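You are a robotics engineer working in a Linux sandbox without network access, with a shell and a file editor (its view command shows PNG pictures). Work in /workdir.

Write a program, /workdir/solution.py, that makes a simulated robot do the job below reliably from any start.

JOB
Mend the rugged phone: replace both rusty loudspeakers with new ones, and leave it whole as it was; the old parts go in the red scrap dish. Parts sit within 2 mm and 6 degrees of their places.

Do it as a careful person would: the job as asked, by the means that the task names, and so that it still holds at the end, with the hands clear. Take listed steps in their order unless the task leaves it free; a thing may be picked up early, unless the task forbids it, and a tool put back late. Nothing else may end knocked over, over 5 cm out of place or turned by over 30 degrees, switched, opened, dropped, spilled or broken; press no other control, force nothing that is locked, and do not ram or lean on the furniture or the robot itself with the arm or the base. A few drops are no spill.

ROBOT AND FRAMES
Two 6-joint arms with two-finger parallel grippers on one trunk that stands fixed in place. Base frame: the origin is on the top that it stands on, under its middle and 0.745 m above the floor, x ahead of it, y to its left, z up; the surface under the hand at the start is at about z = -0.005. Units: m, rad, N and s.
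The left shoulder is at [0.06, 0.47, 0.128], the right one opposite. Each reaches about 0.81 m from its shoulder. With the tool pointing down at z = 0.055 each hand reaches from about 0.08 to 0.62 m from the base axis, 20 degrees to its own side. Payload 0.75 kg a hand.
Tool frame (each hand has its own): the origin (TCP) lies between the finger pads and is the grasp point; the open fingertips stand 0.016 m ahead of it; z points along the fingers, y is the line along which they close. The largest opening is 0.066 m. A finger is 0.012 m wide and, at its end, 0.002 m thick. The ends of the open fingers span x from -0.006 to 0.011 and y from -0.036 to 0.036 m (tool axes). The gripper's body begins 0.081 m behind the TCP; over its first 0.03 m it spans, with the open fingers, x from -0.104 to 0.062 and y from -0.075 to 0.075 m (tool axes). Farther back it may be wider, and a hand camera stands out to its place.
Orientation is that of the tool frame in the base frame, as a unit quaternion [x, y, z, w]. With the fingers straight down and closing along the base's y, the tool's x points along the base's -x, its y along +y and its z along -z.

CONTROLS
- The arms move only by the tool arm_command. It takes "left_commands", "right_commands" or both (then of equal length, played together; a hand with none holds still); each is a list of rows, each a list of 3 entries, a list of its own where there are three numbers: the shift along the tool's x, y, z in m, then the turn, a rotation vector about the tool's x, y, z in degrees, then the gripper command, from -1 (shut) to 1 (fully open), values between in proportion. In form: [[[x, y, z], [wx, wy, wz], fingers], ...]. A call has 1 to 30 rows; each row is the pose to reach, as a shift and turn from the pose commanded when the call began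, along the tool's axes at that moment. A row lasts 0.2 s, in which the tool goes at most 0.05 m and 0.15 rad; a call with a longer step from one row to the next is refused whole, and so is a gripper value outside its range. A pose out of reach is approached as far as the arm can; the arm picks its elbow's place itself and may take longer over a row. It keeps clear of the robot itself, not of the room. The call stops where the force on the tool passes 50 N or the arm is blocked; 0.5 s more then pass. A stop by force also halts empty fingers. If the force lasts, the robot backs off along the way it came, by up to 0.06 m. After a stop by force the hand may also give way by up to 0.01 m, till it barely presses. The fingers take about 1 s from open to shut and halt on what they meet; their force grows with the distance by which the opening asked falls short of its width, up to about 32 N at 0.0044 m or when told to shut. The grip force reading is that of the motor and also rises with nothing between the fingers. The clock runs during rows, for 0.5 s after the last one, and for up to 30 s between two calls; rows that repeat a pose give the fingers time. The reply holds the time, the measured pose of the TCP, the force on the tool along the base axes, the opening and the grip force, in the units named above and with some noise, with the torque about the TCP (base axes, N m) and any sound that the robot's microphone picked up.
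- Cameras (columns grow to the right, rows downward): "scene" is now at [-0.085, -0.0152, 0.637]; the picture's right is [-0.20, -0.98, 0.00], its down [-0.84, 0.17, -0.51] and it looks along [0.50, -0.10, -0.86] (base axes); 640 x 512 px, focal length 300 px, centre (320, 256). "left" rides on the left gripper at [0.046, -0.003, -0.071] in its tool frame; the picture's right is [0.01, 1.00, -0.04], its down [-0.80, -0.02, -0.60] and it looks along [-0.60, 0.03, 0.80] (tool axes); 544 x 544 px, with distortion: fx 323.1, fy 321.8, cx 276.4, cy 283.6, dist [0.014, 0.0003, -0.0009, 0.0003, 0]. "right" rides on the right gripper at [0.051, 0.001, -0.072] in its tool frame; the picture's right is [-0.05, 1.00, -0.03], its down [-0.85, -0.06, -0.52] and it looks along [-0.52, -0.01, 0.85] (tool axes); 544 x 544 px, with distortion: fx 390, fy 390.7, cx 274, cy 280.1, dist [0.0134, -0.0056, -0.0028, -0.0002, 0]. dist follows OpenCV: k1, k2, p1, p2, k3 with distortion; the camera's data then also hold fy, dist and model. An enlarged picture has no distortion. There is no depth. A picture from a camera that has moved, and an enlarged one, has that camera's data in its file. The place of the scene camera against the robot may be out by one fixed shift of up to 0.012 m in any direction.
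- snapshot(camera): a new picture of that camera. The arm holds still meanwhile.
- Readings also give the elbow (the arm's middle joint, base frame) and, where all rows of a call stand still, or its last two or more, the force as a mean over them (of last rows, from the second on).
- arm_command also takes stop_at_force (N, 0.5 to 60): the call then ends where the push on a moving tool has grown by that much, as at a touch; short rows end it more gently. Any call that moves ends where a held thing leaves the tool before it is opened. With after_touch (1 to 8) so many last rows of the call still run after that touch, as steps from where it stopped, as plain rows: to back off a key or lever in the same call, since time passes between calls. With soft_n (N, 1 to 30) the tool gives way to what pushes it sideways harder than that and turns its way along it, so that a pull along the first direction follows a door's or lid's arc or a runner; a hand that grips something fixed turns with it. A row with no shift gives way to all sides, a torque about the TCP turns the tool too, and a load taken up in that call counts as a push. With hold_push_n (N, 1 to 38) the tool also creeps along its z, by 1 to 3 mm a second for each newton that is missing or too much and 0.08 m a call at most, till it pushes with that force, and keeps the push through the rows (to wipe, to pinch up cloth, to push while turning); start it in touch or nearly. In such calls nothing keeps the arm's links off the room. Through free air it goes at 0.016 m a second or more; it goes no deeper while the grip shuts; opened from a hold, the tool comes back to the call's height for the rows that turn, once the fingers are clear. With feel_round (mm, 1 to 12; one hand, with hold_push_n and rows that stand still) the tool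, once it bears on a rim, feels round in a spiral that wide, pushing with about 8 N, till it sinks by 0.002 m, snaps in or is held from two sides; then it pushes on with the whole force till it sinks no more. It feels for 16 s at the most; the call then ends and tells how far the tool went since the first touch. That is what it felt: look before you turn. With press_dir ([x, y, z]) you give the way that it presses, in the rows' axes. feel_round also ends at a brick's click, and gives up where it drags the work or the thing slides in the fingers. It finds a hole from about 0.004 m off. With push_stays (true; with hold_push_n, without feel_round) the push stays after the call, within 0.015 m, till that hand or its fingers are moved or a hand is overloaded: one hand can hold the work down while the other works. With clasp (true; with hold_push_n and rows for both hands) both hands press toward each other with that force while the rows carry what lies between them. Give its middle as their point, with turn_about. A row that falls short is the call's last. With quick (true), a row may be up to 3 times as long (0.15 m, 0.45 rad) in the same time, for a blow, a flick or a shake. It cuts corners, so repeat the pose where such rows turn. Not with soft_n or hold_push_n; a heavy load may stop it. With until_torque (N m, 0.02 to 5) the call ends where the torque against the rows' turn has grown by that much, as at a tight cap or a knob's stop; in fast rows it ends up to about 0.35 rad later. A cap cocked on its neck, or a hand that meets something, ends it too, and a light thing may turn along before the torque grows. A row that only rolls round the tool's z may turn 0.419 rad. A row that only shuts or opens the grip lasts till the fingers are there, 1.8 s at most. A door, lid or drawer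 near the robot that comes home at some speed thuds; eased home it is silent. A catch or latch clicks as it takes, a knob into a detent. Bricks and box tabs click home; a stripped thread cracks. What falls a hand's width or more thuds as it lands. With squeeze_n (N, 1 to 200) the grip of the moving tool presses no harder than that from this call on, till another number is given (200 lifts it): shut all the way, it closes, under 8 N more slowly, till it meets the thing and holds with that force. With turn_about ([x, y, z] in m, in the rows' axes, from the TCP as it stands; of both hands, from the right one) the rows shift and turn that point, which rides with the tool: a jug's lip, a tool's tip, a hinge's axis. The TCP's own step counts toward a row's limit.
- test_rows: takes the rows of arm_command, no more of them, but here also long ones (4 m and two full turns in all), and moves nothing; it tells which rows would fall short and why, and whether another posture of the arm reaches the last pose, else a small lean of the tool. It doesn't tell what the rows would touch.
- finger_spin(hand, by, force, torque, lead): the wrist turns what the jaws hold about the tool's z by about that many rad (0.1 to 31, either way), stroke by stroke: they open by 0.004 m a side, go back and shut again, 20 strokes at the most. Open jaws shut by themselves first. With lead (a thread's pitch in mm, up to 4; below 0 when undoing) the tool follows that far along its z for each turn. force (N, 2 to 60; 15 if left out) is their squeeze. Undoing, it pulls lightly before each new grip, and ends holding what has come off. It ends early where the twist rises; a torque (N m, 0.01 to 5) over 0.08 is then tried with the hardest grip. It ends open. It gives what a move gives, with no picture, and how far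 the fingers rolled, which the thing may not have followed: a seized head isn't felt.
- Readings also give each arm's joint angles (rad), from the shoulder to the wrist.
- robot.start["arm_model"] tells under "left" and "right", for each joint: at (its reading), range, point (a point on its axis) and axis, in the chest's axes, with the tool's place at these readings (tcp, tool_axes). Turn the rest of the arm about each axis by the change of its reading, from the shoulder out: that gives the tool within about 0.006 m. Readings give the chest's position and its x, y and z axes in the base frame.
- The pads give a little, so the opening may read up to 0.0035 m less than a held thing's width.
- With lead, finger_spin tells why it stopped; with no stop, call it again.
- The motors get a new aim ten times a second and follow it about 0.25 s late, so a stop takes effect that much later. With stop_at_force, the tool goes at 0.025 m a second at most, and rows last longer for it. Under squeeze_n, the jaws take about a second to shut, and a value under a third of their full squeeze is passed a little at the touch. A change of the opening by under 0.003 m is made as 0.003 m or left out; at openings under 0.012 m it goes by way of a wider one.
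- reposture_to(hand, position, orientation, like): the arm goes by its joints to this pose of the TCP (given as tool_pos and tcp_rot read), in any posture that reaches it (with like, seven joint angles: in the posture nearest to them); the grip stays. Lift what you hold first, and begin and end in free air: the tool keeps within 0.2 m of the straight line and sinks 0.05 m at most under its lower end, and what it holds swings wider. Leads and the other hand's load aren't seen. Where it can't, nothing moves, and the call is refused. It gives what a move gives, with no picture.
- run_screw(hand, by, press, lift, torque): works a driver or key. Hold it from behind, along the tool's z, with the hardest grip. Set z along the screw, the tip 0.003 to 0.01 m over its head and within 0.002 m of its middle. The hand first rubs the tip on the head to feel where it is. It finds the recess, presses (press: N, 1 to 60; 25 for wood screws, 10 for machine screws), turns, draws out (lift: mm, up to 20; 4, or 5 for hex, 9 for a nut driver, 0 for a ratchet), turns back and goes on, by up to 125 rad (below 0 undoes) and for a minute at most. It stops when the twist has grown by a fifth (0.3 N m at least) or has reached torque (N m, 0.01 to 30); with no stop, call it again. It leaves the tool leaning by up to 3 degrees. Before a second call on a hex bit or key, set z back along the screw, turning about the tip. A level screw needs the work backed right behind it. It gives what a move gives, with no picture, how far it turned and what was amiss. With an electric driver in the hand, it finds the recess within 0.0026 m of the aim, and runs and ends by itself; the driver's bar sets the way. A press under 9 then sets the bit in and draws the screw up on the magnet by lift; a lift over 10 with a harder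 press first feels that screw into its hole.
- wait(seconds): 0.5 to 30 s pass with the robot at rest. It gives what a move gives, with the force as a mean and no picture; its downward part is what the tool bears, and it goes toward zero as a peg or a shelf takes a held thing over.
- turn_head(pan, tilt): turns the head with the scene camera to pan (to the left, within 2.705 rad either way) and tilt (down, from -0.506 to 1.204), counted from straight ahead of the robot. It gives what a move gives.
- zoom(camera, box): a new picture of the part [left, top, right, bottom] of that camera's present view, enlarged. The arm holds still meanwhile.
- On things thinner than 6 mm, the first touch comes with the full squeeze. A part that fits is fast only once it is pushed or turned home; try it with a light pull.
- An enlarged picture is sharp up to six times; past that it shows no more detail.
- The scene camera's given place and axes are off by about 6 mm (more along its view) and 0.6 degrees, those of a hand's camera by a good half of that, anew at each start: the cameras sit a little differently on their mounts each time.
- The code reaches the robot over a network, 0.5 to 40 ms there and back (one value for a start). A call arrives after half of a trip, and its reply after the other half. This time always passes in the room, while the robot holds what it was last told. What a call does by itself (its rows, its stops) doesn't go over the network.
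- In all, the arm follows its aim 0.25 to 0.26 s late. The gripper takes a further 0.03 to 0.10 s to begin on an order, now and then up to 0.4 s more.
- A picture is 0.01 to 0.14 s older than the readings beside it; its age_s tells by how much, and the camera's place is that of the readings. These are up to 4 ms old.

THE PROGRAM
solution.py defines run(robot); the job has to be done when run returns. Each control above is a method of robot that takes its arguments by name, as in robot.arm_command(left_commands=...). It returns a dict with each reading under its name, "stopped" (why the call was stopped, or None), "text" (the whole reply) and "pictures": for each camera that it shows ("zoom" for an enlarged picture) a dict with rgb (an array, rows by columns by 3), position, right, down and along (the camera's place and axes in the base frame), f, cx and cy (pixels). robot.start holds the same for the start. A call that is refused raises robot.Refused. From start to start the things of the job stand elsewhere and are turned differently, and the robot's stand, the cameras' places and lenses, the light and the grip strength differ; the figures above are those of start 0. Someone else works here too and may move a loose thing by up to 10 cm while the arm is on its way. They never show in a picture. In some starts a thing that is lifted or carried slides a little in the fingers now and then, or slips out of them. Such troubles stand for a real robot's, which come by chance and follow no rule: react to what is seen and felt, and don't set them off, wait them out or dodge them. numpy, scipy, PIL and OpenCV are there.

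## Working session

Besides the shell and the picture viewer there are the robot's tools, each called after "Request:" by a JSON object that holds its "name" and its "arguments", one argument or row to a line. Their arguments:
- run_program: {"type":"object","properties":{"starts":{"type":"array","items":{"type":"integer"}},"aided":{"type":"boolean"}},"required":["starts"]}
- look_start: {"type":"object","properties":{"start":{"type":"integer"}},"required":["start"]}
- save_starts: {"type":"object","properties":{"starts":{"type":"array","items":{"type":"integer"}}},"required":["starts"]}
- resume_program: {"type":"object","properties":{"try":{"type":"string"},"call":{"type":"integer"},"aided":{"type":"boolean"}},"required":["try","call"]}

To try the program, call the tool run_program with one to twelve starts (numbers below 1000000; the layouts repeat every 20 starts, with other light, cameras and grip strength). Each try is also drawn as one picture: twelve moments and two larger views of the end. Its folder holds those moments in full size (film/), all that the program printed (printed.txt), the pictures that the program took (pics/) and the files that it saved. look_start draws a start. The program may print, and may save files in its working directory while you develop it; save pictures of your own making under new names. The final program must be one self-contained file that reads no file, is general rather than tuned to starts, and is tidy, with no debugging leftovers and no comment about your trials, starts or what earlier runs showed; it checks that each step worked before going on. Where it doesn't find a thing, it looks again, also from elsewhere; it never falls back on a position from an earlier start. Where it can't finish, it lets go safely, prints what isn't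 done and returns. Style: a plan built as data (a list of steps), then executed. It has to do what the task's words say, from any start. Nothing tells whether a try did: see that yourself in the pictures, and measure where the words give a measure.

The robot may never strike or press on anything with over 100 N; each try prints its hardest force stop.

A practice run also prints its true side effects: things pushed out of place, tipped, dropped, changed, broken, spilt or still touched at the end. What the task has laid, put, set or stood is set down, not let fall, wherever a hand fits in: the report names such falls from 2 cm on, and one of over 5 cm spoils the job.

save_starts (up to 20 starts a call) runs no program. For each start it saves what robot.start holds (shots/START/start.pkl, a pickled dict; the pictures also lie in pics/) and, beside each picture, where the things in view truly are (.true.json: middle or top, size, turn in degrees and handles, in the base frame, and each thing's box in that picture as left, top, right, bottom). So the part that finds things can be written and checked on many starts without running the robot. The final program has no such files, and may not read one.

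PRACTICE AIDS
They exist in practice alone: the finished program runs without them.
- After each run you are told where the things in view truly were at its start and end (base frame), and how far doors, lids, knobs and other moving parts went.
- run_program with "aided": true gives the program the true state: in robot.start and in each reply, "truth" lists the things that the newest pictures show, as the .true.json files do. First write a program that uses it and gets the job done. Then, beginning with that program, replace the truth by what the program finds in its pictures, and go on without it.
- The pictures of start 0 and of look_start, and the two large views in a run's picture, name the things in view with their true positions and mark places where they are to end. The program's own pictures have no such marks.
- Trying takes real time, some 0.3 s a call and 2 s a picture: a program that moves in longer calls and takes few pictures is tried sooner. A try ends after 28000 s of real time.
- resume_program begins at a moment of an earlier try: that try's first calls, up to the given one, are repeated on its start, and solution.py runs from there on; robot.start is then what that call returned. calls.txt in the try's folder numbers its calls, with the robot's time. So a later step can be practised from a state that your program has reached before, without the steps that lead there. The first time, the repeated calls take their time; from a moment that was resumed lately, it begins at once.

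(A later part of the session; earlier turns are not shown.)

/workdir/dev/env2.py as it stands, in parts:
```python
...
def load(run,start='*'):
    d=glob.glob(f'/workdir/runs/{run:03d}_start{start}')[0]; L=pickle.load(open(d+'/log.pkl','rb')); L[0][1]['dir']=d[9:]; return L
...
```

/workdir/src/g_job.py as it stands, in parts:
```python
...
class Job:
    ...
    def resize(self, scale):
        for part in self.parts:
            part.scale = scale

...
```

Request:
{"name": "run_program", "arguments": {
  "starts": [310,311,312,313,314,315,316,317,318,319]
}}

```text
start 310: the program ran to its end; ended at 490 s after 459 calls; force stops 0; side effects: none; picture: runs/054_start310/film.png
truly, at the start (base frame, m): clamped rugged phone middle [0.319, 0.15, 0.021], turned -116.0 degrees; new loudspeaker middle [0.346, -0.078, 0.015], turned -85.0 degrees; new loudspeaker middle [0.272, -0.09, 0.015], turned -76.0 degrees; phone back cover middle [0.319, 0.15, 0.037], turned -116.0 degrees; red scrap dish top [0.294, -0.214, 0.008], turned 68.0 degrees; phone job board middle [0.292, 0.055, 0.004], turned -80.0 degrees; red scrap dish middle [0.294, -0.214, 0.011], turned 68.0 degrees; rugged phone leaflet middle [0.561, 0.061, 0.13], turned -86.0 degrees
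truly, at the end (base frame, m): clamped rugged phone middle [0.319, 0.15, 0.021], turned -116.0 degrees; phone back cover middle [0.319, 0.15, 0.037], turned -116.0 degrees; rusty loudspeaker middle [0.277, -0.206, 0.012], turned -21.0 degrees; rusty loudspeaker middle [0.306, -0.225, 0.012], turned -22.0 degrees; red scrap dish top [0.295, -0.214, 0.008], turned 68.0 degrees; lead box middle [0.211, -0.653, 0.007], turned -173.0 degrees; wrapped phone middle [0.375, -0.694, 0.007], turned 3.0 degrees; red scrap dish middle [0.295, -0.214, 0.011], turned 68.0 degrees; teal mailer left inner wall middle [0.21, -0.742, -0.001], turned to 0.0 degrees (shut 90.0, open 0.0); teal mailer left wall top middle [0.213, -0.772, -0.001], turned to 0.0 degrees (shut 90.0, open 0.0); teal mailer left back ear middle [0.299, -0.803, -0.001], turned to 0.0 degrees (shut 90.0, open 0.0); teal mailer left outer wall middle [0.215, -0.804, -0.001], turned to -0.0 degrees (shut 90.0, open 0.0); teal mailer left lid wing middle [0.387, -0.804, -0.001], turned to 0.0 degrees (shut 90.0, open 0.0); teal mailer left front ear middle [0.133, -0.818, -0.001], turned to -0.0 degrees (shut 90.0, open 0.0); phone job board middle [0.292, 0.055, 0.004], turned -80.0 degrees
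truly, parts that move: teal mailer left inner wall turns from 90 (shut) to 0 (open) degrees: 0 at the start, 0 to 0 on the way, 0 at the end; teal mailer left wall top turns from 90 (shut) to 0 (open) degrees: 0 at the start, 0 to 0 on the way, 0 at the end; teal mailer left outer wall turns from 90 (shut) to 0 (open) degrees: -0 at the start, -0 to -0 on the way, -0 at the end; teal mailer left front ear turns from 90 (shut) to 0 (open) degrees: -0 at the start, -0 to -0 on the way, -0 at the end; teal mailer left back ear turns from 90 (shut) to 0 (open) degrees: 0 at the start, 0 to 0 on the way, 0 at the end; teal mailer left lid wing turns from 90 (shut) to 0 (open) degrees: 0 at the start, 0 to 0 on the way, 0 at the end
Setback: the rusty loudspeaker is not where it was.
The phone is mended.

start 311: the program ran to its end; ended at 475 s after 464 calls; force stops 0; side effects: none; picture: runs/054_start311/film.png
truly, at the start (base frame, m): clamped rugged phone middle [0.395, -0.007, 0.02], turned -74.0 degrees; new loudspeaker middle [0.351, -0.137, 0.015], turned -100.0 degrees; new loudspeaker middle [0.277, -0.13, 0.015], turned -91.0 degrees; phone back cover middle [0.395, -0.007, 0.036], turned -74.0 degrees; red scrap dish top [0.319, -0.207, 0.008], turned 159.0 degrees; red scrap dish middle [0.319, -0.207, 0.012], turned 159.0 degrees; phone job board middle [0.332, 0.006, 0.004], turned -95.0 degrees; rugged phone leaflet middle [0.609, -0.081, 0.129], turned -96.0 degrees
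truly, at the end (base frame, m): clamped rugged phone middle [0.395, -0.008, 0.02], turned -74.0 degrees; rugged phone battery middle [0.391, 0.005, 0.033], turned -74.0 degrees; phone back cover middle [0.395, -0.008, 0.036], turned -75.0 degrees; rusty loudspeaker middle [0.315, -0.221, 0.012], turned -111.0 degrees; rusty loudspeaker middle [0.331, -0.19, 0.012], turned 69.0 degrees; red scrap dish top [0.319, -0.207, 0.008], turned 159.0 degrees; lead box middle [0.153, -0.632, 0.008], turned -10.0 degrees; red scrap dish middle [0.319, -0.207, 0.012], turned 159.0 degrees; wrapped phone middle [0.319, -0.723, 0.006], turned 17.0 degrees
truly, parts that move: teal mailer left inner wall turns from 90 (shut) to 0 (open) degrees: 0 at the start, 0 to 0 on the way, 0 at the end; teal mailer left wall top turns from 90 (shut) to 0 (open) degrees: 0 at the start, 0 to 0 on the way, 0 at the end; teal mailer left back ear turns from 90 (shut) to 0 (open) degrees: 0 at the start, 0 to 0 on the way, 0 at the end; teal mailer left outer wall turns from 90 (shut) to 0 (open) degrees: -0 at the start, -0 to -0 on the way, -0 at the end; teal mailer left lid wing turns from 90 (shut) to 0 (open) degrees: 0 at the start, 0 to 0 on the way, 0 at the end; teal mailer left front ear turns from 90 (shut) to 0 (open) degrees: -0 at the start, -0 to -0 on the way, -0 at the end
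Setback: stopped in row 6 (right hand): the held thing left the tool; the commanded pose is now the measured one.
Setback: stopped in row 8 (right hand): the held thing left the tool; the commanded pose is now the measured one.
The phone is mended.

start 312: the program ran to its end; ended at 610 s after 584 calls; force stops 0; side effects: none; picture: runs/054_start312/film.png
truly, at the start (base frame, m): clamped rugged phone middle [0.349, 0.028, 0.014], turned -110.0 degrees; new loudspeaker middle [0.298, -0.109, 0.008], turned 174.0 degrees; new loudspeaker middle [0.242, -0.092, 0.008], turned -82.0 degrees; phone back cover middle [0.349, 0.028, 0.029], turned -110.0 degrees; red scrap dish top [0.275, -0.182, 0.001], turned 86.0 degrees; red scrap dish middle [0.275, -0.182, 0.004], turned 86.0 degrees; phone job board middle [0.291, 0.023, -0.003], turned -94.0 degrees; rugged phone leaflet middle [0.556, 0.03, 0.122], turned -98.0 degrees
truly, at the end (base frame, m): clamped rugged phone middle [0.349, 0.028, 0.014], turned -110.0 degrees; phone back cover middle [0.349, 0.028, 0.029], turned -110.0 degrees; rusty loudspeaker middle [0.274, -0.194, 0.005], turned -94.0 degrees; rusty loudspeaker middle [0.278, -0.162, 0.005], turned 86.0 degrees; red scrap dish top [0.275, -0.183, 0.001], turned 86.0 degrees; wrapped phone middle [0.198, -0.709, -0.001], turned -67.0 degrees; red scrap dish middle [0.275, -0.183, 0.004], turned 86.0 degrees; lead box middle [-0.005, -0.654, 0.014], turned 12.0 degrees; teal mailer left inner wall middle [0.01, -0.738, -0.008], turned to 0.0 degrees (shut 90.0, open 0.0); teal mailer left lid wing middle [0.169, -0.838, -0.008], turned to 0.0 degrees (shut 90.0, open 0.0)
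truly, parts that move: teal mailer left inner wall turns from 90 (shut) to 0 (open) degrees: 0 at the start, 0 to 0 on the way, 0 at the end; teal mailer left lid wing turns from 90 (shut) to 0 (open) degrees: 0 at the start, 0 to 0 on the way, 0 at the end; teal mailer left back ear turns from 90 (shut) to 0 (open) degrees: 0 at the start, 0 to 0 on the way, 0 at the end; teal mailer left outer wall turns from 90 (shut) to 0 (open) degrees: -0 at the start, -0 to -0 on the way, -0 at the end
Setback: stopped in row 11 (left hand): the held thing left the tool; the commanded pose is now the measured one.
Setback: stopped in row 4 (right hand): the held thing left the tool; the commanded pose is now the measured one.
Setback: the cover is not where it was.
Setback: stopped in row 5 (left hand): the held thing left the tool; the commanded pose is now the measured one.
The phone is mended.

start 313: the program ran to its end; ended at 402 s after 406 calls; force stops 0; side effects: none; picture: runs/054_start313/film.png
truly, at the start (base frame, m): clamped rugged phone middle [0.292, 0.141, 0.014], turned -53.0 degrees; new loudspeaker middle [0.293, -0.046, 0.009], turned -103.0 degrees; new loudspeaker middle [0.22, -0.036, 0.009], turned -94.0 degrees; phone back cover middle [0.292, 0.141, 0.029], turned -53.0 degrees; red scrap dish top [0.233, -0.128, 0.002], turned -162.0 degrees; red scrap dish middle [0.233, -0.128, 0.007], turned -162.0 degrees; phone job board middle [0.281, 0.095, -0.001], turned -98.0 degrees; rugged phone leaflet middle [0.526, -0.041, 0.118], turned -102.0 degrees
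truly, at the end (base frame, m): clamped rugged phone middle [0.292, 0.141, 0.014], turned -53.0 degrees; phone back cover middle [0.292, 0.141, 0.029], turned -53.0 degrees; rusty loudspeaker middle [0.239, -0.149, 0.006], turned -72.0 degrees; rusty loudspeaker middle [0.229, -0.114, 0.006], turned 108.0 degrees; red scrap dish top [0.233, -0.128, 0.002], turned -162.0 degrees; wrapped phone middle [0.123, -0.684, 0.001], turned -14.0 degrees; lead box middle [-0.022, -0.597, 0.002], turned -10.0 degrees; red scrap dish middle [0.233, -0.128, 0.007], turned -162.0 degrees; phone job board middle [0.281, 0.095, -0.001], turned -98.0 degrees; teal mailer left inner wall middle [-0.049, -0.681, -0.007], turned to 0.0 degrees (shut 90.0, open 0.0)
truly, parts that move: teal mailer left inner wall turns from 90 (shut) to 0 (open) degrees: 0 at the start, 0 to 0 on the way, 0 at the end
The phone is mended.

start 314: the program ran to its end; ended at 367 s after 373 calls; force stops 0; side effects: none; picture: runs/054_start314/film.png
truly, at the start (base frame, m): clamped rugged phone middle [0.348, 0.007, 0.014], turned -89.0 degrees; new loudspeaker middle [0.346, -0.113, 0.009], turned -86.0 degrees; new loudspeaker middle [0.276, -0.124, 0.009], turned -77.0 degrees; phone back cover middle [0.348, 0.007, 0.029], turned -89.0 degrees; red scrap dish top [0.297, -0.222, 0.002], turned 37.0 degrees; phone job board middle [0.297, 0.014, -0.002], turned -81.0 degrees; rugged phone leaflet middle [0.551, 0.027, 0.117], turned -87.0 degrees; red scrap dish middle [0.297, -0.222, 0.006], turned 37.0 degrees
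truly, at the end (base frame, m): clamped rugged phone middle [0.348, 0.007, 0.014], turned -89.0 degrees; phone back cover middle [0.348, 0.007, 0.029], turned -89.0 degrees; rusty loudspeaker middle [0.287, -0.229, 0.006], turned -143.0 degrees; rusty loudspeaker middle [0.311, -0.216, 0.006], turned 37.0 degrees; red scrap dish top [0.297, -0.222, 0.002], turned 37.0 degrees; lead box middle [0.218, -0.671, 0.001], turned -5.0 degrees; red scrap dish middle [0.297, -0.222, 0.006], turned 37.0 degrees; wrapped phone middle [0.389, -0.706, 0.0], turned -11.0 degrees
truly, parts that move: teal mailer left inner wall turns from 90 (shut) to 0 (open) degrees: 0 at the start, 0 to 0 on the way, 0 at the end; teal mailer left back ear turns from 90 (shut) to 0 (open) degrees: 0 at the start, 0 to 0 on the way, 0 at the end; teal mailer left outer wall turns from 90 (shut) to 0 (open) degrees: -0 at the start, -0 to -0 on the way, -0 at the end; teal mailer left lid wing turns from 90 (shut) to 0 (open) degrees: 0 at the start, 0 to 0 on the way, 0 at the end; teal mailer left front ear turns from 90 (shut) to 0 (open) degrees: -0 at the start, -0 to -0 on the way, -0 at the end
The phone is mended.

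start 315: the program ran to its end; ended at 525 s after 527 calls; force stops 0; side effects: none; picture: runs/054_start315/film.png
truly, at the start (base frame, m): clamped rugged phone middle [0.238, 0.164, 0.014], turned -106.0 degrees; new loudspeaker middle [0.28, -0.091, 0.01], turned 91.0 degrees; new loudspeaker middle [0.205, -0.099, 0.01], turned 100.0 degrees; phone back cover middle [0.238, 0.164, 0.029], turned -106.0 degrees; red scrap dish top [0.2, -0.204, 0.003], turned 47.0 degrees; phone job board middle [0.234, 0.045, 0.0], turned -84.0 degrees; rugged phone leaflet middle [0.483, 0.113, 0.116], turned -84.0 degrees; red scrap dish middle [0.2, -0.204, 0.007], turned 47.0 degrees
truly, at the end (base frame, m): clamped rugged phone middle [0.238, 0.164, 0.014], turned -106.0 degrees; phone back cover middle [0.238, 0.164, 0.029], turned -106.0 degrees; rusty loudspeaker middle [0.213, -0.215, 0.007], turned -43.0 degrees; rusty loudspeaker middle [0.183, -0.192, 0.007], turned 137.0 degrees; red scrap dish top [0.2, -0.204, 0.003], turned 47.0 degrees; lead box middle [0.139, -0.652, 0.016], turned 8.0 degrees; wrapped phone middle [0.304, -0.689, 0.002], turned 4.0 degrees; red scrap dish middle [0.2, -0.204, 0.007], turned 47.0 degrees; teal mailer left inner wall middle [0.14, -0.74, -0.006], turned to 0.0 degrees (shut 90.0, open 0.0); teal mailer left lid wing middle [0.318, -0.799, -0.006], turned to 0.0 degrees (shut 90.0, open 0.0); rugged phone leaflet middle [0.483, 0.113, 0.116], turned -84.0 degrees; phone job board middle [0.234, 0.044, 0.0], turned -84.0 degrees
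truly, parts that move: teal mailer left inner wall turns from 90 (shut) to 0 (open) degrees: 0 at the start, 0 to 0 on the way, 0 at the end; teal mailer left wall top turns from 90 (shut) to 0 (open) degrees: 0 at the start, 0 to 0 on the way, 0 at the end; teal mailer left back ear turns from 90 (shut) to 0 (open) degrees: 0 at the start, 0 to 0 on the way, 0 at the end; teal mailer left lid wing turns from 90 (shut) to 0 (open) degrees: 0 at the start, 0 to 0 on the way, 0 at the end; teal mailer left outer wall turns from 90 (shut) to 0 (open) degrees: -0 at the start, -0 to -0 on the way, -0 at the end; teal mailer left front ear turns from 90 (shut) to 0 (open) degrees: -0 at the start, -0 to -0 on the way, -0 at the end
The phone is mended.

start 316: the program ran to its end; ended at 486 s after 483 calls; force stops 0; side effects: none; picture: runs/054_start316/film.png
truly, at the start (base frame, m): clamped rugged phone middle [0.356, 0.076, 0.021], turned -84.0 degrees; new loudspeaker middle [0.342, -0.064, 0.016], turned -86.0 degrees; new loudspeaker middle [0.276, -0.074, 0.016], turned -77.0 degrees; phone back cover middle [0.356, 0.076, 0.036], turned -84.0 degrees; red scrap dish top [0.316, -0.166, 0.009], turned 116.0 degrees; red scrap dish middle [0.316, -0.166, 0.013], turned 116.0 degrees; phone job board middle [0.295, 0.056, 0.006], turned -81.0 degrees; rugged phone leaflet middle [0.582, 0.061, 0.125], turned -90.0 degrees
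truly, at the end (base frame, m): clamped rugged phone middle [0.356, 0.076, 0.021], turned -84.0 degrees; phone back cover middle [0.356, 0.076, 0.036], turned -84.0 degrees; rusty loudspeaker middle [0.306, -0.171, 0.013], turned -154.0 degrees; rusty loudspeaker middle [0.338, -0.155, 0.013], turned 25.0 degrees; red scrap dish top [0.316, -0.167, 0.009], turned 116.0 degrees; lead box middle [0.151, -0.66, 0.022], turned -32.0 degrees; wrapped phone middle [0.359, -0.734, 0.008], turned 32.0 degrees; teal mailer left inner wall middle [0.179, -0.753, 0.001], turned to 0.0 degrees (shut 90.0, open 0.0); red scrap dish middle [0.316, -0.167, 0.013], turned 116.0 degrees; teal mailer left back ear middle [0.265, -0.818, 0.001], turned to 0.0 degrees (shut 90.0, open 0.0); teal mailer left outer wall middle [0.181, -0.815, 0.001], turned to -0.0 degrees (shut 90.0, open 0.0); teal mailer left lid wing middle [0.352, -0.824, 0.001], turned to 0.0 degrees (shut 90.0, open 0.0); phone job board middle [0.295, 0.056, 0.006], turned -81.0 degrees
truly, parts that move: teal mailer left inner wall turns from 90 (shut) to 0 (open) degrees: 0 at the start, 0 to 0 on the way, 0 at the end; teal mailer left back ear turns from 90 (shut) to 0 (open) degrees: 0 at the start, 0 to 0 on the way, 0 at the end; teal mailer left outer wall turns from 90 (shut) to 0 (open) degrees: -0 at the start, -0 to -0 on the way, -0 at the end; teal mailer left lid wing turns from 90 (shut) to 0 (open) degrees: 0 at the start, 0 to 0 on the way, 0 at the end; teal mailer left front ear turns from 90 (shut) to 0 (open) degrees: -0 at the start, -0 to -0 on the way, -0 at the end
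The phone is mended.

start 317: the program ran to its end; ended at 432 s after 448 calls; force stops 0; side effects: none; picture: runs/054_start317/film.png
truly, at the start (base frame, m): clamped rugged phone middle [0.284, 0.069, 0.018], turned -75.0 degrees; new loudspeaker middle [0.273, -0.14, 0.013], turned 83.0 degrees; new loudspeaker middle [0.197, -0.138, 0.013], turned 92.0 degrees; phone back cover middle [0.284, 0.069, 0.032], turned -75.0 degrees; red scrap dish top [0.123, -0.111, 0.006], turned 88.0 degrees; rugged phone leaflet middle [0.497, -0.081, 0.118], turned -94.0 degrees; phone job board middle [0.245, 0.004, 0.003], turned -92.0 degrees; red scrap dish middle [0.123, -0.111, 0.009], turned 88.0 degrees
truly, at the end (base frame, m): clamped rugged phone middle [0.284, 0.069, 0.018], turned -75.0 degrees; phone back cover middle [0.284, 0.069, 0.032], turned -76.0 degrees; rusty loudspeaker middle [0.123, -0.135, 0.01], turned -92.0 degrees; rusty loudspeaker middle [0.122, -0.101, 0.01], turned 88.0 degrees; red scrap dish top [0.123, -0.111, 0.006], turned 88.0 degrees; wrapped phone middle [0.198, -0.774, 0.004], turned -6.0 degrees; lead box middle [0.042, -0.709, 0.006], turned -2.0 degrees; red scrap dish middle [0.123, -0.111, 0.009], turned 88.0 degrees
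truly, parts that move: teal mailer left inner wall turns from 90 (shut) to 0 (open) degrees: 0 at the start, 0 to 0 on the way, 0 at the end; teal mailer left lid wing turns from 90 (shut) to 0 (open) degrees: 0 at the start, 0 to 0 on the way, 0 at the end; teal mailer left wall top turns from 90 (shut) to 0 (open) degrees: 0 at the start, 0 to 0 on the way, 0 at the end; teal mailer left back ear turns from 90 (shut) to 0 (open) degrees: 0 at the start, 0 to 0 on the way, 0 at the end
The phone is mended.

start 318: the program ran to its end; ended at 449 s after 448 calls; force stops 0; side effects: none; picture: runs/054_start318/film.png
truly, at the start (base frame, m): clamped rugged phone middle [0.294, 0.124, 0.021], turned -99.0 degrees; new loudspeaker middle [0.295, -0.105, 0.016], turned -99.0 degrees; new loudspeaker middle [0.218, -0.1, 0.016], turned -90.0 degrees; phone back cover middle [0.294, 0.124, 0.037], turned -99.0 degrees; red scrap dish top [0.3, -0.212, 0.009], turned 176.0 degrees; red scrap dish middle [0.3, -0.212, 0.013], turned 176.0 degrees; phone job board middle [0.273, 0.042, 0.005], turned -94.0 degrees; rugged phone leaflet middle [0.544, 0.138, 0.121], turned -99.0 degrees
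truly, at the end (base frame, m): clamped rugged phone middle [0.294, 0.124, 0.021], turned -99.0 degrees; phone back cover middle [0.294, 0.124, 0.037], turned -99.0 degrees; rusty loudspeaker middle [0.303, -0.229, 0.013], turned -94.0 degrees; rusty loudspeaker middle [0.302, -0.193, 0.013], turned 86.0 degrees; red scrap dish top [0.3, -0.212, 0.009], turned 176.0 degrees; wrapped phone middle [0.228, -0.648, 0.007], turned -18.0 degrees; red scrap dish middle [0.3, -0.212, 0.013], turned 176.0 degrees; rugged phone leaflet middle [0.544, 0.138, 0.121], turned -99.0 degrees; phone job board middle [0.273, 0.042, 0.005], turned -94.0 degrees
truly, parts that move: teal mailer left lid wing turns from 90 (shut) to 0 (open) degrees: 0 at the start, 0 to 0 on the way, 0 at the end; teal mailer left back ear turns from 90 (shut) to 0 (open) degrees: 0 at the start, 0 to 0 on the way, 0 at the end; teal mailer left inner wall turns from 90 (shut) to 0 (open) degrees: 0 at the start, 0 to 0 on the way, 0 at the end; teal mailer left outer wall turns from 90 (shut) to 0 (open) degrees: -0 at the start, -0 to -0 on the way, -0 at the end
The phone is mended.

start 319: the program ran to its end; ended at 487 s after 496 calls; force stops 0; side effects: none; picture: runs/054_start319/film.png
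truly, at the start (base frame, m): clamped rugged phone middle [0.346, 0.094, 0.013], turned -93.0 degrees; new loudspeaker middle [0.377, -0.065, 0.008], turned -81.0 degrees; new loudspeaker middle [0.307, -0.077, 0.008], turned 104.0 degrees; phone back cover middle [0.346, 0.094, 0.027], turned -93.0 degrees; red scrap dish top [0.413, -0.147, 0.002], turned -160.0 degrees; red scrap dish middle [0.413, -0.147, 0.005], turned -160.0 degrees; rugged phone leaflet middle [0.559, 0.157, 0.117], turned -79.0 degrees; phone job board middle [0.324, 0.062, -0.002], turned -80.0 degrees
truly, at the end (base frame, m): clamped rugged phone middle [0.345, 0.094, 0.013], turned -93.0 degrees; phone back cover middle [0.345, 0.094, 0.027], turned -93.0 degrees; rusty loudspeaker middle [0.398, -0.145, 0.005], turned -159.0 degrees; rusty loudspeaker middle [0.429, -0.138, 0.005], turned 21.0 degrees; red scrap dish top [0.413, -0.147, 0.002], turned -160.0 degrees; lead box middle [0.303, -0.64, 0.014], turned 5.0 degrees; wrapped phone middle [0.428, -0.661, 0.001], turned 43.0 degrees; teal mailer left inner wall middle [0.288, -0.725, -0.007], turned to 0.0 degrees (shut 90.0, open 0.0); teal mailer left wall top middle [0.293, -0.755, -0.007], turned to 0.0 degrees (shut 90.0, open 0.0); teal mailer left outer wall middle [0.299, -0.786, -0.007], turned to -0.0 degrees (shut 90.0, open 0.0); teal mailer left back ear middle [0.382, -0.779, -0.007], turned to 0.0 degrees (shut 90.0, open 0.0); teal mailer left front ear middle [0.217, -0.806, -0.007], turned to -0.0 degrees (shut 90.0, open 0.0); red scrap dish middle [0.413, -0.147, 0.005], turned -160.0 degrees; rugged phone leaflet middle [0.559, 0.157, 0.117], turned -79.0 degrees; phone job board middle [0.324, 0.061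, -0.002], turned -80.0 degrees
truly, parts that move: teal mailer left inner wall turns from 90 (shut) to 0 (open) degrees: 0 at the start, 0 to 0 on the way, 0 at the end; teal mailer left outer wall turns from 90 (shut) to 0 (open) degrees: -0 at the start, -0 to -0 on the way, -0 at the end; teal mailer left back ear turns from 90 (shut) to 0 (open) degrees: 0 at the start, 0 to 0 on the way, 0 at the end; teal mailer left front ear turns from 90 (shut) to 0 (open) degrees: -0 at the start, -0 to -0 on the way, -0 at the end; teal mailer left lid wing turns from 90 (shut) to 0 (open) degrees: 0 at the start, 0 to 0 on the way, 0 at the end; teal mailer left wall top turns from 90 (shut) to 0 (open) degrees: 0 at the start, 0 to 0 on the way, 0 at the end
The phone is mended.
```

View /workdir/runs/054_start311/film.png

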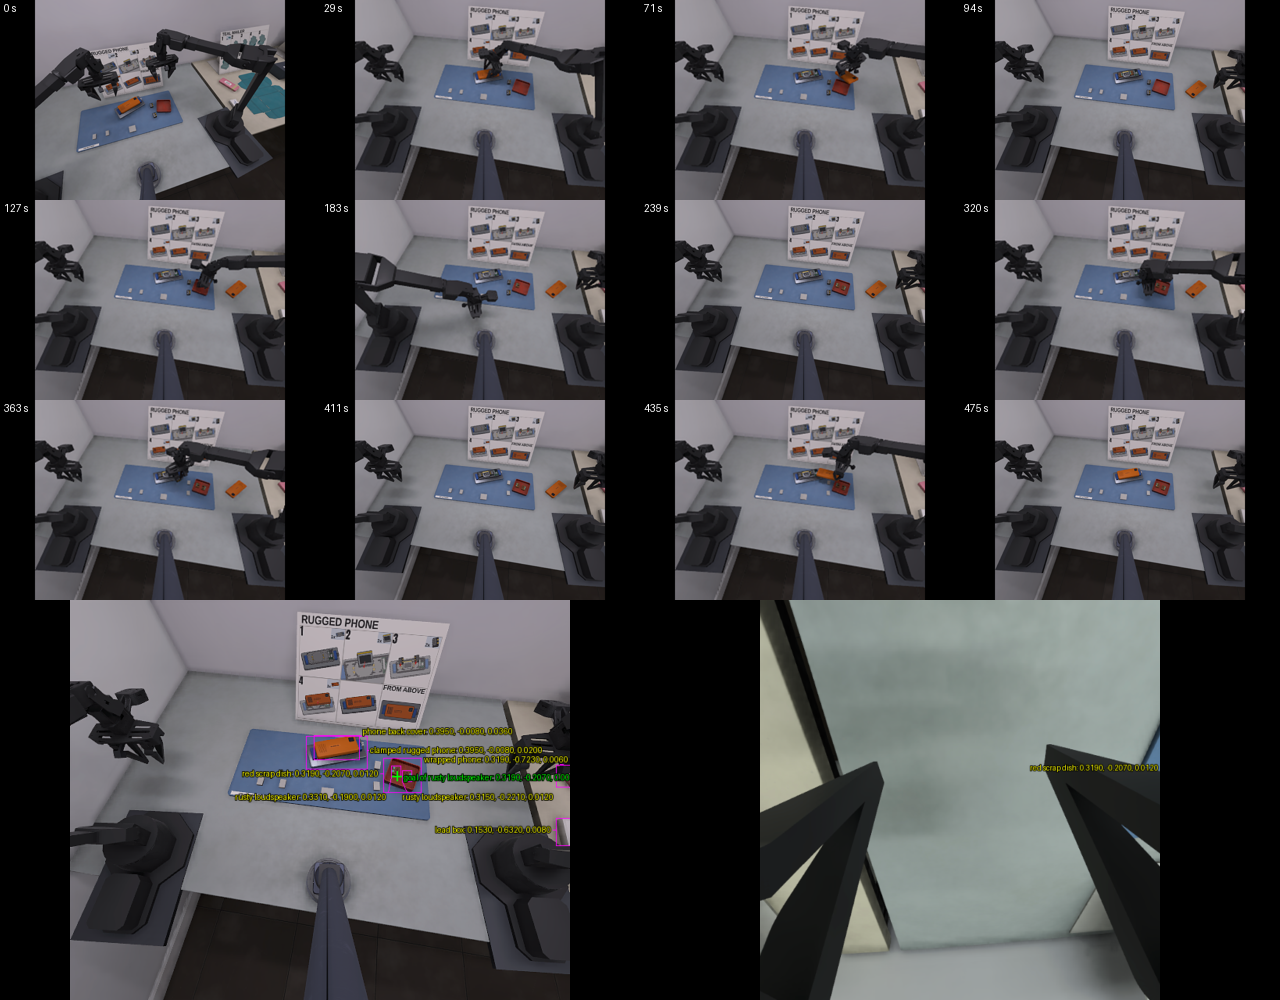

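View /workdir/runs/054_start312/film.png

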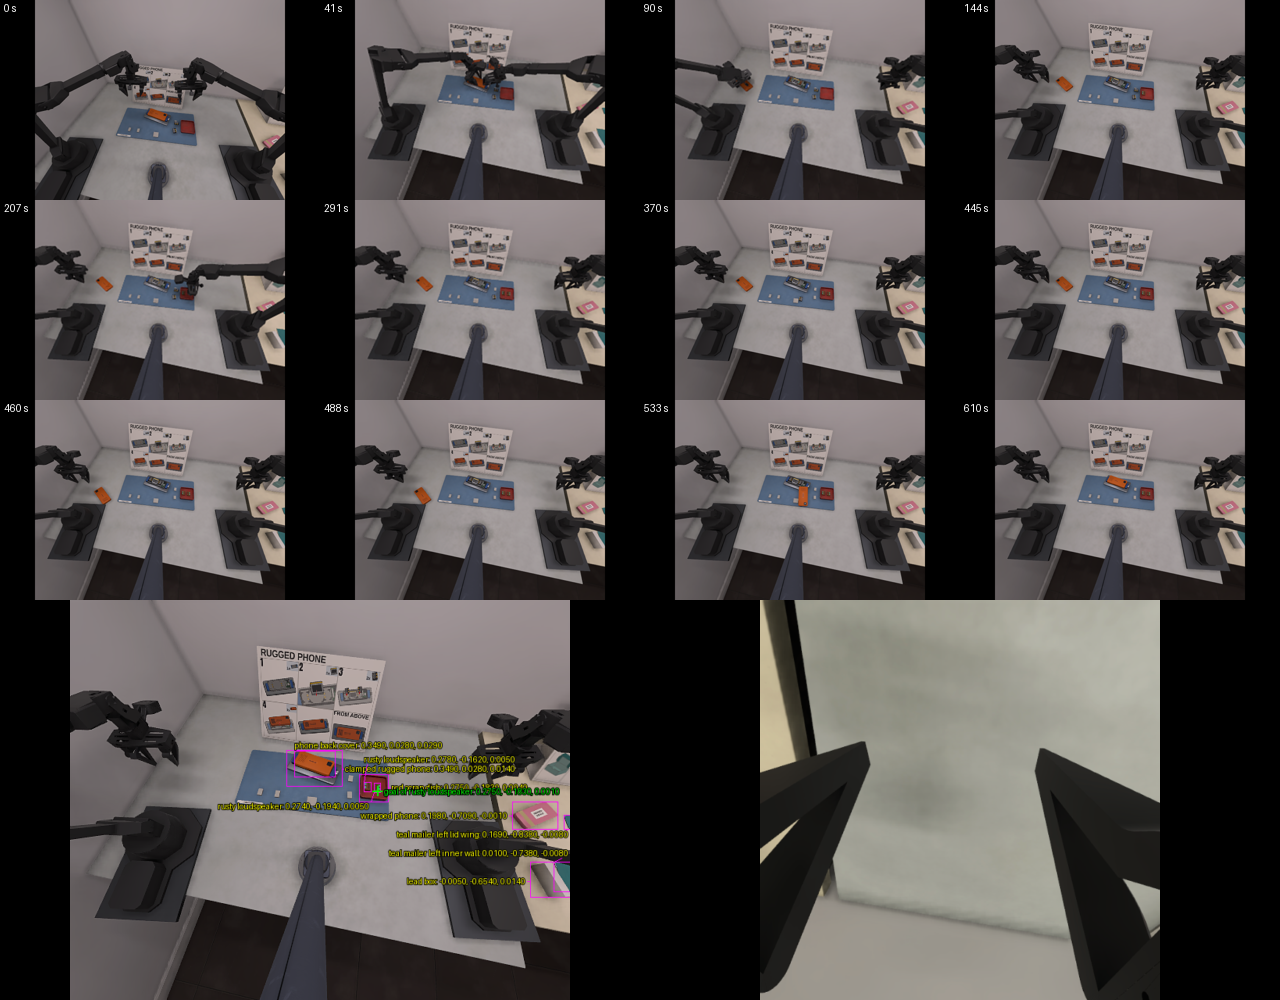

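```bash
cd /workdir && cp solution.py dev/solution_054.py && ls runs/054_start311 runs/054_start311/film && ls runs/054_start311/pics | wc -l && ls runs/054_start311/pics | tail -12 && tail -12 runs/054_start311/calls.txt | cut -c1-200; sed -n 1240,1534p solution.py
```

```text
runs/054_start311:
calls.txt
film
film.png
pics
printed.txt
solution.py

runs/054_start311/film:
00_0s.png
01_29s.png
02_71s.png
03_94s.png
04_127s.png
05_183s.png
06_239s.png
07_320s.png
08_363s.png
09_411s.png
10_435s.png
11_475s.png
290
470_right.json
470_right.png
478_right.json
478_right.png
486_right.json
486_right.png
493_right.json
493_right.png
504_scene.json
504_scene.png
505_zoom.json
505_zoom.png
453 462.0 s arm_command
454 462.7 s arm_command
455 463.4 s arm_command
456 464.1 s arm_command
457 465.5 s arm_command
458 466.4 s arm_command
459 467.7 s arm_command
460 469.2 s arm_command
461 470.4 s arm_command
462 475.3 s arm_command
463 475.3 s snapshot
464 475.4 s zoom
            arm.hover(speaker, speaker.grip(heading, 0))
            if not speaker.shape.plain:
                break
            lean = TIPPING[0] if speaker.shape.height < 10 else -8  # from its side it falls over sooner
            self.pick_up(arm, speaker, heading, lean)
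            arm.move(raised(arm.tip(), 8) @ nudge(about_y=lean - TIPPING[1]))
            self.set_down(arm)
            speaker.pose = place

    # Steps

    def get_ready(self):
        """Look at the bench, and find each hand's fingertips in its camera."""
        self.scene = Scene(self.link)
        for arm in self.arms:
            arm.fingers(OPEN)
            for heading in (0, -30, 30):
                arm.travel(arm.home @ nudge(20, -70 * np.sign(arm.home[1, 3]), about_z=heading))
                if arm.calibrate():
                    break
            else:
                raise Setback(f"the {arm.side} fingers are not clear in their camera")
        self.survey(self.cover, self.dish, *self.new)
        return True

    def open_phone(self):
        """Pull the cover off and lay it aside."""
        phone, cover = self.phone, self.cover
        self.survey(cover)
        arm = self.holder_of(cover)
        if not arm and not self.latched() and cover.clear_of(phone):
            self.survey(phone)
            for speaker, seat in zip(self.rusty, SEATS):
                speaker.pose = speaker.seen = phone.seen @ phone.place(*seat)
            return True
        arm = arm or self.pull_off_cover()
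        self.lay_down(arm, self.side_place(arm))
        return False

    def pull_off_cover(self):
        """Lift the cover, with the other hand holding the phone down if need be; give the arm."""
        cover = self.cover

        def cost(way):
            arm, heading, (lean, along) = way
            near_end = cover.seen @ cover.place(heading=heading) @ cover.place(-JAW_X)
            return (arm.chain.strain(cover.seen @ cover.grip(heading, lean, along)) - along / 20
                    + 20 * distance(arm.home, near_end))

        arm, heading, grip = min(product(self.arms, (0, 180), PULLING), key=cost)
        arm.grasp(cover, heading, *grip)
        if not self.pull(arm, 5):
            helper = self.arms[arm is self.arms[0]]
            self.pin(helper, heading + 180)
            if not self.pull(arm, 44):
                raise Setback("the cover does not come off")
            self.unpin(helper)
        cover.seen = None
        arm.rise(20, 4)
        if arm.holds():
            self.resize((arm.read("width") + PAD_GIVE) / (2 * COVER.half[1] * MM))
            self.sized = True
        arm.look()
        return arm

    def pull(self, arm, newtons):
        """Pull upward ever harder until the cover is heard to come free."""
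        joints, height = arm.joints(), arm.tip()[2, 3]
        for force in np.arange(1, newtons + 1, 2):
            if not self.latched() or arm.tip()[2, 3] > height + 0.006:
                break
            arm.send([arm.strained(joints, force * UP)] * 2)
        if self.latched():
            arm.send([arm.chain.order(joints)] * 2)
        return not self.latched()

    def pin(self, arm, heading):
        """Hold the phone down by a jaw of its holder, leaning away from the other hand."""
        cover = self.cover
        top = cover.place(heading=heading) @ cover.place(-JAW_X - 1.2, 0, JAW_Z - SEAT_Z)
        jaw = min((top @ stance(swing, 30, swing + roll) for swing, roll in product((0, -25, 25), (-45, 45))),
                  key=lambda place: arm.chain.strain(cover.seen @ place) + 2 * abs(place[1, 2]))
        arm.fingers(OPEN)
        arm.hover(cover, jaw, 50)
        arm.align(cover, jaw, 1.5, above=18)  # the fingers shut clear of the cover
        arm.fingers(0)
        arm.lower(30)
        arm.press(20)

    def unpin(self, arm):
        arm.relax()
        arm.rise(6)
        arm.move(arm.tip() @ nudge(20, 0, -70))
        arm.park()

    def next_of(self, speakers, done, goal):
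        """The loudspeaker to deal with next: one that is in a hand, or the nearest to a goal."""
        loose = [speaker for speaker in speakers if speaker not in done]
        if not loose:
            raise Setback("a loudspeaker is nowhere to be seen")
        return min(loose, key=lambda speaker: 0 if self.holder_of(speaker) else distance(speaker.seen, goal))

    def scrap(self, count):
        """Take a rusty loudspeaker to the dish, until so many lie in it.

        One that was left in the dish and shows nowhere else is hidden by the other.
        """
        dish = self.dish
        self.survey(self.phone, dish)
        speakers = list(filter(self.find, self.rusty))
        scrapped = [speaker for speaker in self.rusty
                    if not self.holder_of(speaker) and dish.gap(speaker.pose[:3, 3]) < -10]
        if len(scrapped) >= count:
            return True
        speaker = self.next_of(speakers, scrapped, dish.seen)
        place = self.fetch(speaker, dish, self.dish_places(set(scrapped).intersection(speakers)))
        if place is not None:
            self.leave_in_dish(self.holder_of(speaker), place)
        return False

    def dish_places(self, contents):
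        """The places in the dish that keep farthest from its wall and its contents."""
        dish = self.dish

        def room(place):
            spot = (dish.seen @ place)[:3, 3]
            return min([-dish.gap(spot) - 8] + [thing.gap(spot) for thing in contents])

        places = [dish.place(heading=heading) @ dish.place(x)
                  for heading, x in product(range(0, 360, 90), (-24, -17, 17, 24))]
        most = max(map(room, places))
        return [place for place in places if room(place) > most - 1]

    def leave_in_dish(self, arm, place):
        """Measure the dish from over its middle, where its near rim shows too, and set the load down."""
        dish, mat, middle = self.dish, arm.mat, pose(place[:3, :3]) @ arm.grip
        arm.hover(dish, middle, 42, self.set_out(arm, dish.seen @ middle))
        goal = dish.pose @ place
        goal[2, 3] = max(mat, goal[2, 3]) + 0.018
        arm.move(goal @ arm.grip, 8)
        self.set_down(arm)

    def fit_speaker(self, count):
        """Put a new loudspeaker in a free seat and press it home, until so many are fitted."""
        phone = self.phone
        self.survey(phone)
        speakers = list(filter(self.find, self.new))
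        fitted = {seat: speaker for seat, speaker in product(SEATS, self.pressed.intersection(speakers))
                  if (self.seat_error(speaker, phone.place(*seat))[[0, 1, 5]] < (3.5, 3.5, 6)).all()}
        if len(fitted) >= count:
            return True
        seat = phone.place(*next(seat for seat in SEATS if seat not in fitted))
        if self.holder_of(self.cover):
            self.stand_down(self.holder_of(self.cover))
        else:
            self.mount(self.next_of(speakers, fitted.values(), phone.seen @ seat), seat, 14)
        return False

    def close_phone(self):
        """See that the loudspeakers still sit right, put the cover back and press it until it snaps."""
        phone, cover = self.phone, self.cover
        self.survey(cover)
        if self.latched():
            return True
        self.survey(phone)
        covered = not (self.holder_of(cover) or cover.clear_of(phone))
        if covered or self.fit_speaker(len(SEATS)):
            self.mount(cover, phone.place(z=SEAT_Z), 40)
        return False

    def seat_error(self, thing, seat):
        return np.abs(difference(self.phone.pose @ seat, thing.pose))

    def mount(self, thing, seat, newtons):
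        """Bring a thing one stage nearer to being fast in its seat."""
        if self.fetch(thing, self.phone, [seat]) is not None:
            arm = self.holder_of(thing)
            aside, above = (0, 24) if thing.small else (60, 42)  # the cover would hide the phone
            place = seat @ nudge(y=-aside * np.sign(self.phone.seen[0, 1])) @ arm.hold
            arm.hover(self.phone, place, above, self.set_out(arm, self.phone.seen @ place))
            self.insert(arm, seat)
            self.press_home(arm, thing, seat, newtons)

    def insert(self, arm, seat):
        """Lower the load into its seat from just over it, until it is seen to be down."""
        phone, thing = self.phone, arm.load
        seated = (1.5, 1.5, 1.4, 3, 5, 4) if thing.small else (1.2, 0.9, 2.3, 2, 2, 0.8)

        def over(height):
            return phone.pose @ raised(seat, height) @ arm.hold

        for aside in (0,) if thing.small else (0.3, 0):
            arm.move(pose(position=aside * (arm.tip() - over(12))[:3, 3]) @ over(12), 8)
            arm.locate(phone)
        for _ in range(4):
            arm.move(over(4.5), 3)
            for _ in range(3):
                arm.settle(over(4.5), 0.45, 1.1)
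                arm.locate(phone)
                if distance(over(4.5), arm.tip()) < 0.7 * MM:
                    break
            arm.lower(20, 1.5)
            for _ in range(4):
                arm.locate(phone)
                thing.pose, thing.level = arm.tip() @ inverse(arm.hold), seat[2, 3] / MM
                if (self.seat_error(thing, seat) < seated).all() or self.latched():
                    return arm.release(min(OPEN, arm.read("width") + 0.010))
                arm.slide(over(0))
            arm.relax()
            arm.rise(3)
        raise Setback(f"the {thing.name} does not go into its seat")

    def press_home(self, arm, thing, seat, newtons):
        """Press on a seated thing with the shut fingers, and see that it sits right."""
        heading = 0 if arm.grip[0, 0] < 0 else 180
        tops = [thing.place(z=thing.shape.height) @ stance(heading, lean) for lean in LEANS]
        arm.rise(16)
        arm.fingers(OPEN)
        arm.align(thing, min(tops, key=lambda top: arm.chain.strain(thing.pose @ top)), 2.5, above=6)
        arm.fingers(0)
        arm.lower(18)
        arm.press(newtons, until=self.latched)
        if thing is self.cover:
            arm.rock(32, until=self.latched)
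        arm.relax()
        arm.rise(12)
        arm.fingers(OPEN)
        if not (self.sits_right(arm, thing, seat) if thing.small else self.latched()):
            raise Setback(f"the {thing.name} does not sit right")
        self.pressed.add(thing)

    def sits_right(self, arm, speaker, seat):
        view = arm.look()
        arm.locate(speaker, view)
        view.hide(speaker.corners(speaker.pose))
        arm.locate(self.phone, view)
        return (self.seat_error(speaker, seat) < (1.5, 1.5, 1, 3.5, 6, 4)).all()

    # Setbacks

    def recover(self):
        """Take the strain off the arms, lift the hands clear, and lay down what they hold badly."""
        for arm in self.arms:
            if arm.load and not arm.holds():
                arm.load.pose, arm.load = arm.tip() @ inverse(arm.hold), None
            elif arm.load is self.cover and self.latched():
                arm.release()
        for arm in self.arms:
            if not arm.parked():
                arm.relax()
                arm.rise(10)
        for arm in self.arms:
            if arm.load and arm.askew:
                self.stand_down(arm)

    def stand_down(self, arm):
        """Set down what a hand still holds, and take the hand away."""
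        if arm.load:
            self.lay_down(arm, self.side_place(arm))
        arm.park()


def attempt(action, *arguments):
    """Give what an action gives, or tell of its setback and give None."""
    try:
        return action(*arguments)
    except (Setback, np.linalg.LinAlgError, cv2.error) as setback:
        print(f"Setback: {setback}.")
        return None


def run(robot):
    job = Job(robot)
    plan = [
        ("find the phone, the dish and the new loudspeakers", job.get_ready),
        ("take the cover off", job.open_phone),
        ("put the first rusty loudspeaker in the dish", job.scrap, 1),
        ("put the second rusty loudspeaker in the dish", job.scrap, 2),
        ("fit the first new loudspeaker", job.fit_speaker, 1),
        ("fit the second new loudspeaker", job.fit_speaker, 2),
        ("put the cover back", job.close_phone),
    ]
    for number, (_, step, *arguments) in enumerate(plan):
        for _ in range(TRIES):
            done = attempt(step, *arguments)
            if done:
                break
            if done is None:
                attempt(job.recover)
        else:
            for arm in job.arms:
                attempt(job.stand_down, arm)
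            print("Not done: " + "; ".join(entry[0] for entry in plan[number:]) + ".")
            return
    print("The phone is mended.")
```

```bash
cd /workdir && cat > tmp/mont.py <<'EOF'
import sys,glob,json,re,os
import numpy as np, cv2
run=sys.argv[1]
P={310:(0.319,0.15,0.034),311:(0.395,-0.008,0.033),312:(0.349,0.028,0.026),313:(0.292,0.141,0.026),314:(0.348,0.007,0.026),315:(0.238,0.164,0.026),316:(0.356,0.076,0.033),317:(0.284,0.069,0.029),318:(0.294,0.124,0.034),319:(0.345,0.094,0.024)}
rows=[]
for s,p in P.items():
    d=f'runs/{run}_start{s}/pics'
    zs=sorted(glob.glob(d+'/*_zoom.png'),key=lambda f:int(os.path.basename(f).split('_')[0]))
    got=[]
    for f in zs:
        j=json.load(open(f[:-4]+'.json'))
        if s==310 and not got and f==zs[0]: print(j.keys())
        v=np.array(p)-j['position']
        z=v@j['along']; u=j['f']*(v@j['right'])/z+j['cx']; w=j['f']*(v@j['down'])/z+j['cy']
        im=cv2.imread(f); H,W=im.shape[:2]
        mm=j['f']/z*1e-3
        if abs(u-W/2)<25*mm and abs(w-H/2)<25*mm and W/mm>150:
            c=im[int(H/2-8*mm):int(H/2+8*mm),int(W/2-8*mm):int(W/2+8*mm)].reshape(-1,3).mean(0)
            got.append((f,im,c[2]>1.8*c[0]))
    op=[g for g in got if not g[2]][-1]; cl=got[-1]
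    t=[]
    for g in (op,cl):
        im=g[1];H,W=im.shape[:2]
        im=cv2.resize(im,(640,int(640*H/W)))
        H=im.shape[0]; im=im[max(0,H//2-190):H//2+190].copy()
        im=cv2.resize(im,(640,380))
        cv2.putText(im,f'{s} {os.path.basename(g[0])}',(5,20),0,0.6,(0,255,255),2); t.append(im)
    rows.append(np.hstack(t))
cv2.imwrite('tmp/m1.png',np.vstack(rows[:5])); cv2.imwrite('tmp/m2.png',np.vstack(rows[5:]))
EOF
python3 tmp/mont.py 054
```

```text
dict_keys(['position', 'right', 'down', 'along', 'f', 'cx', 'cy', 'age_s'])
```

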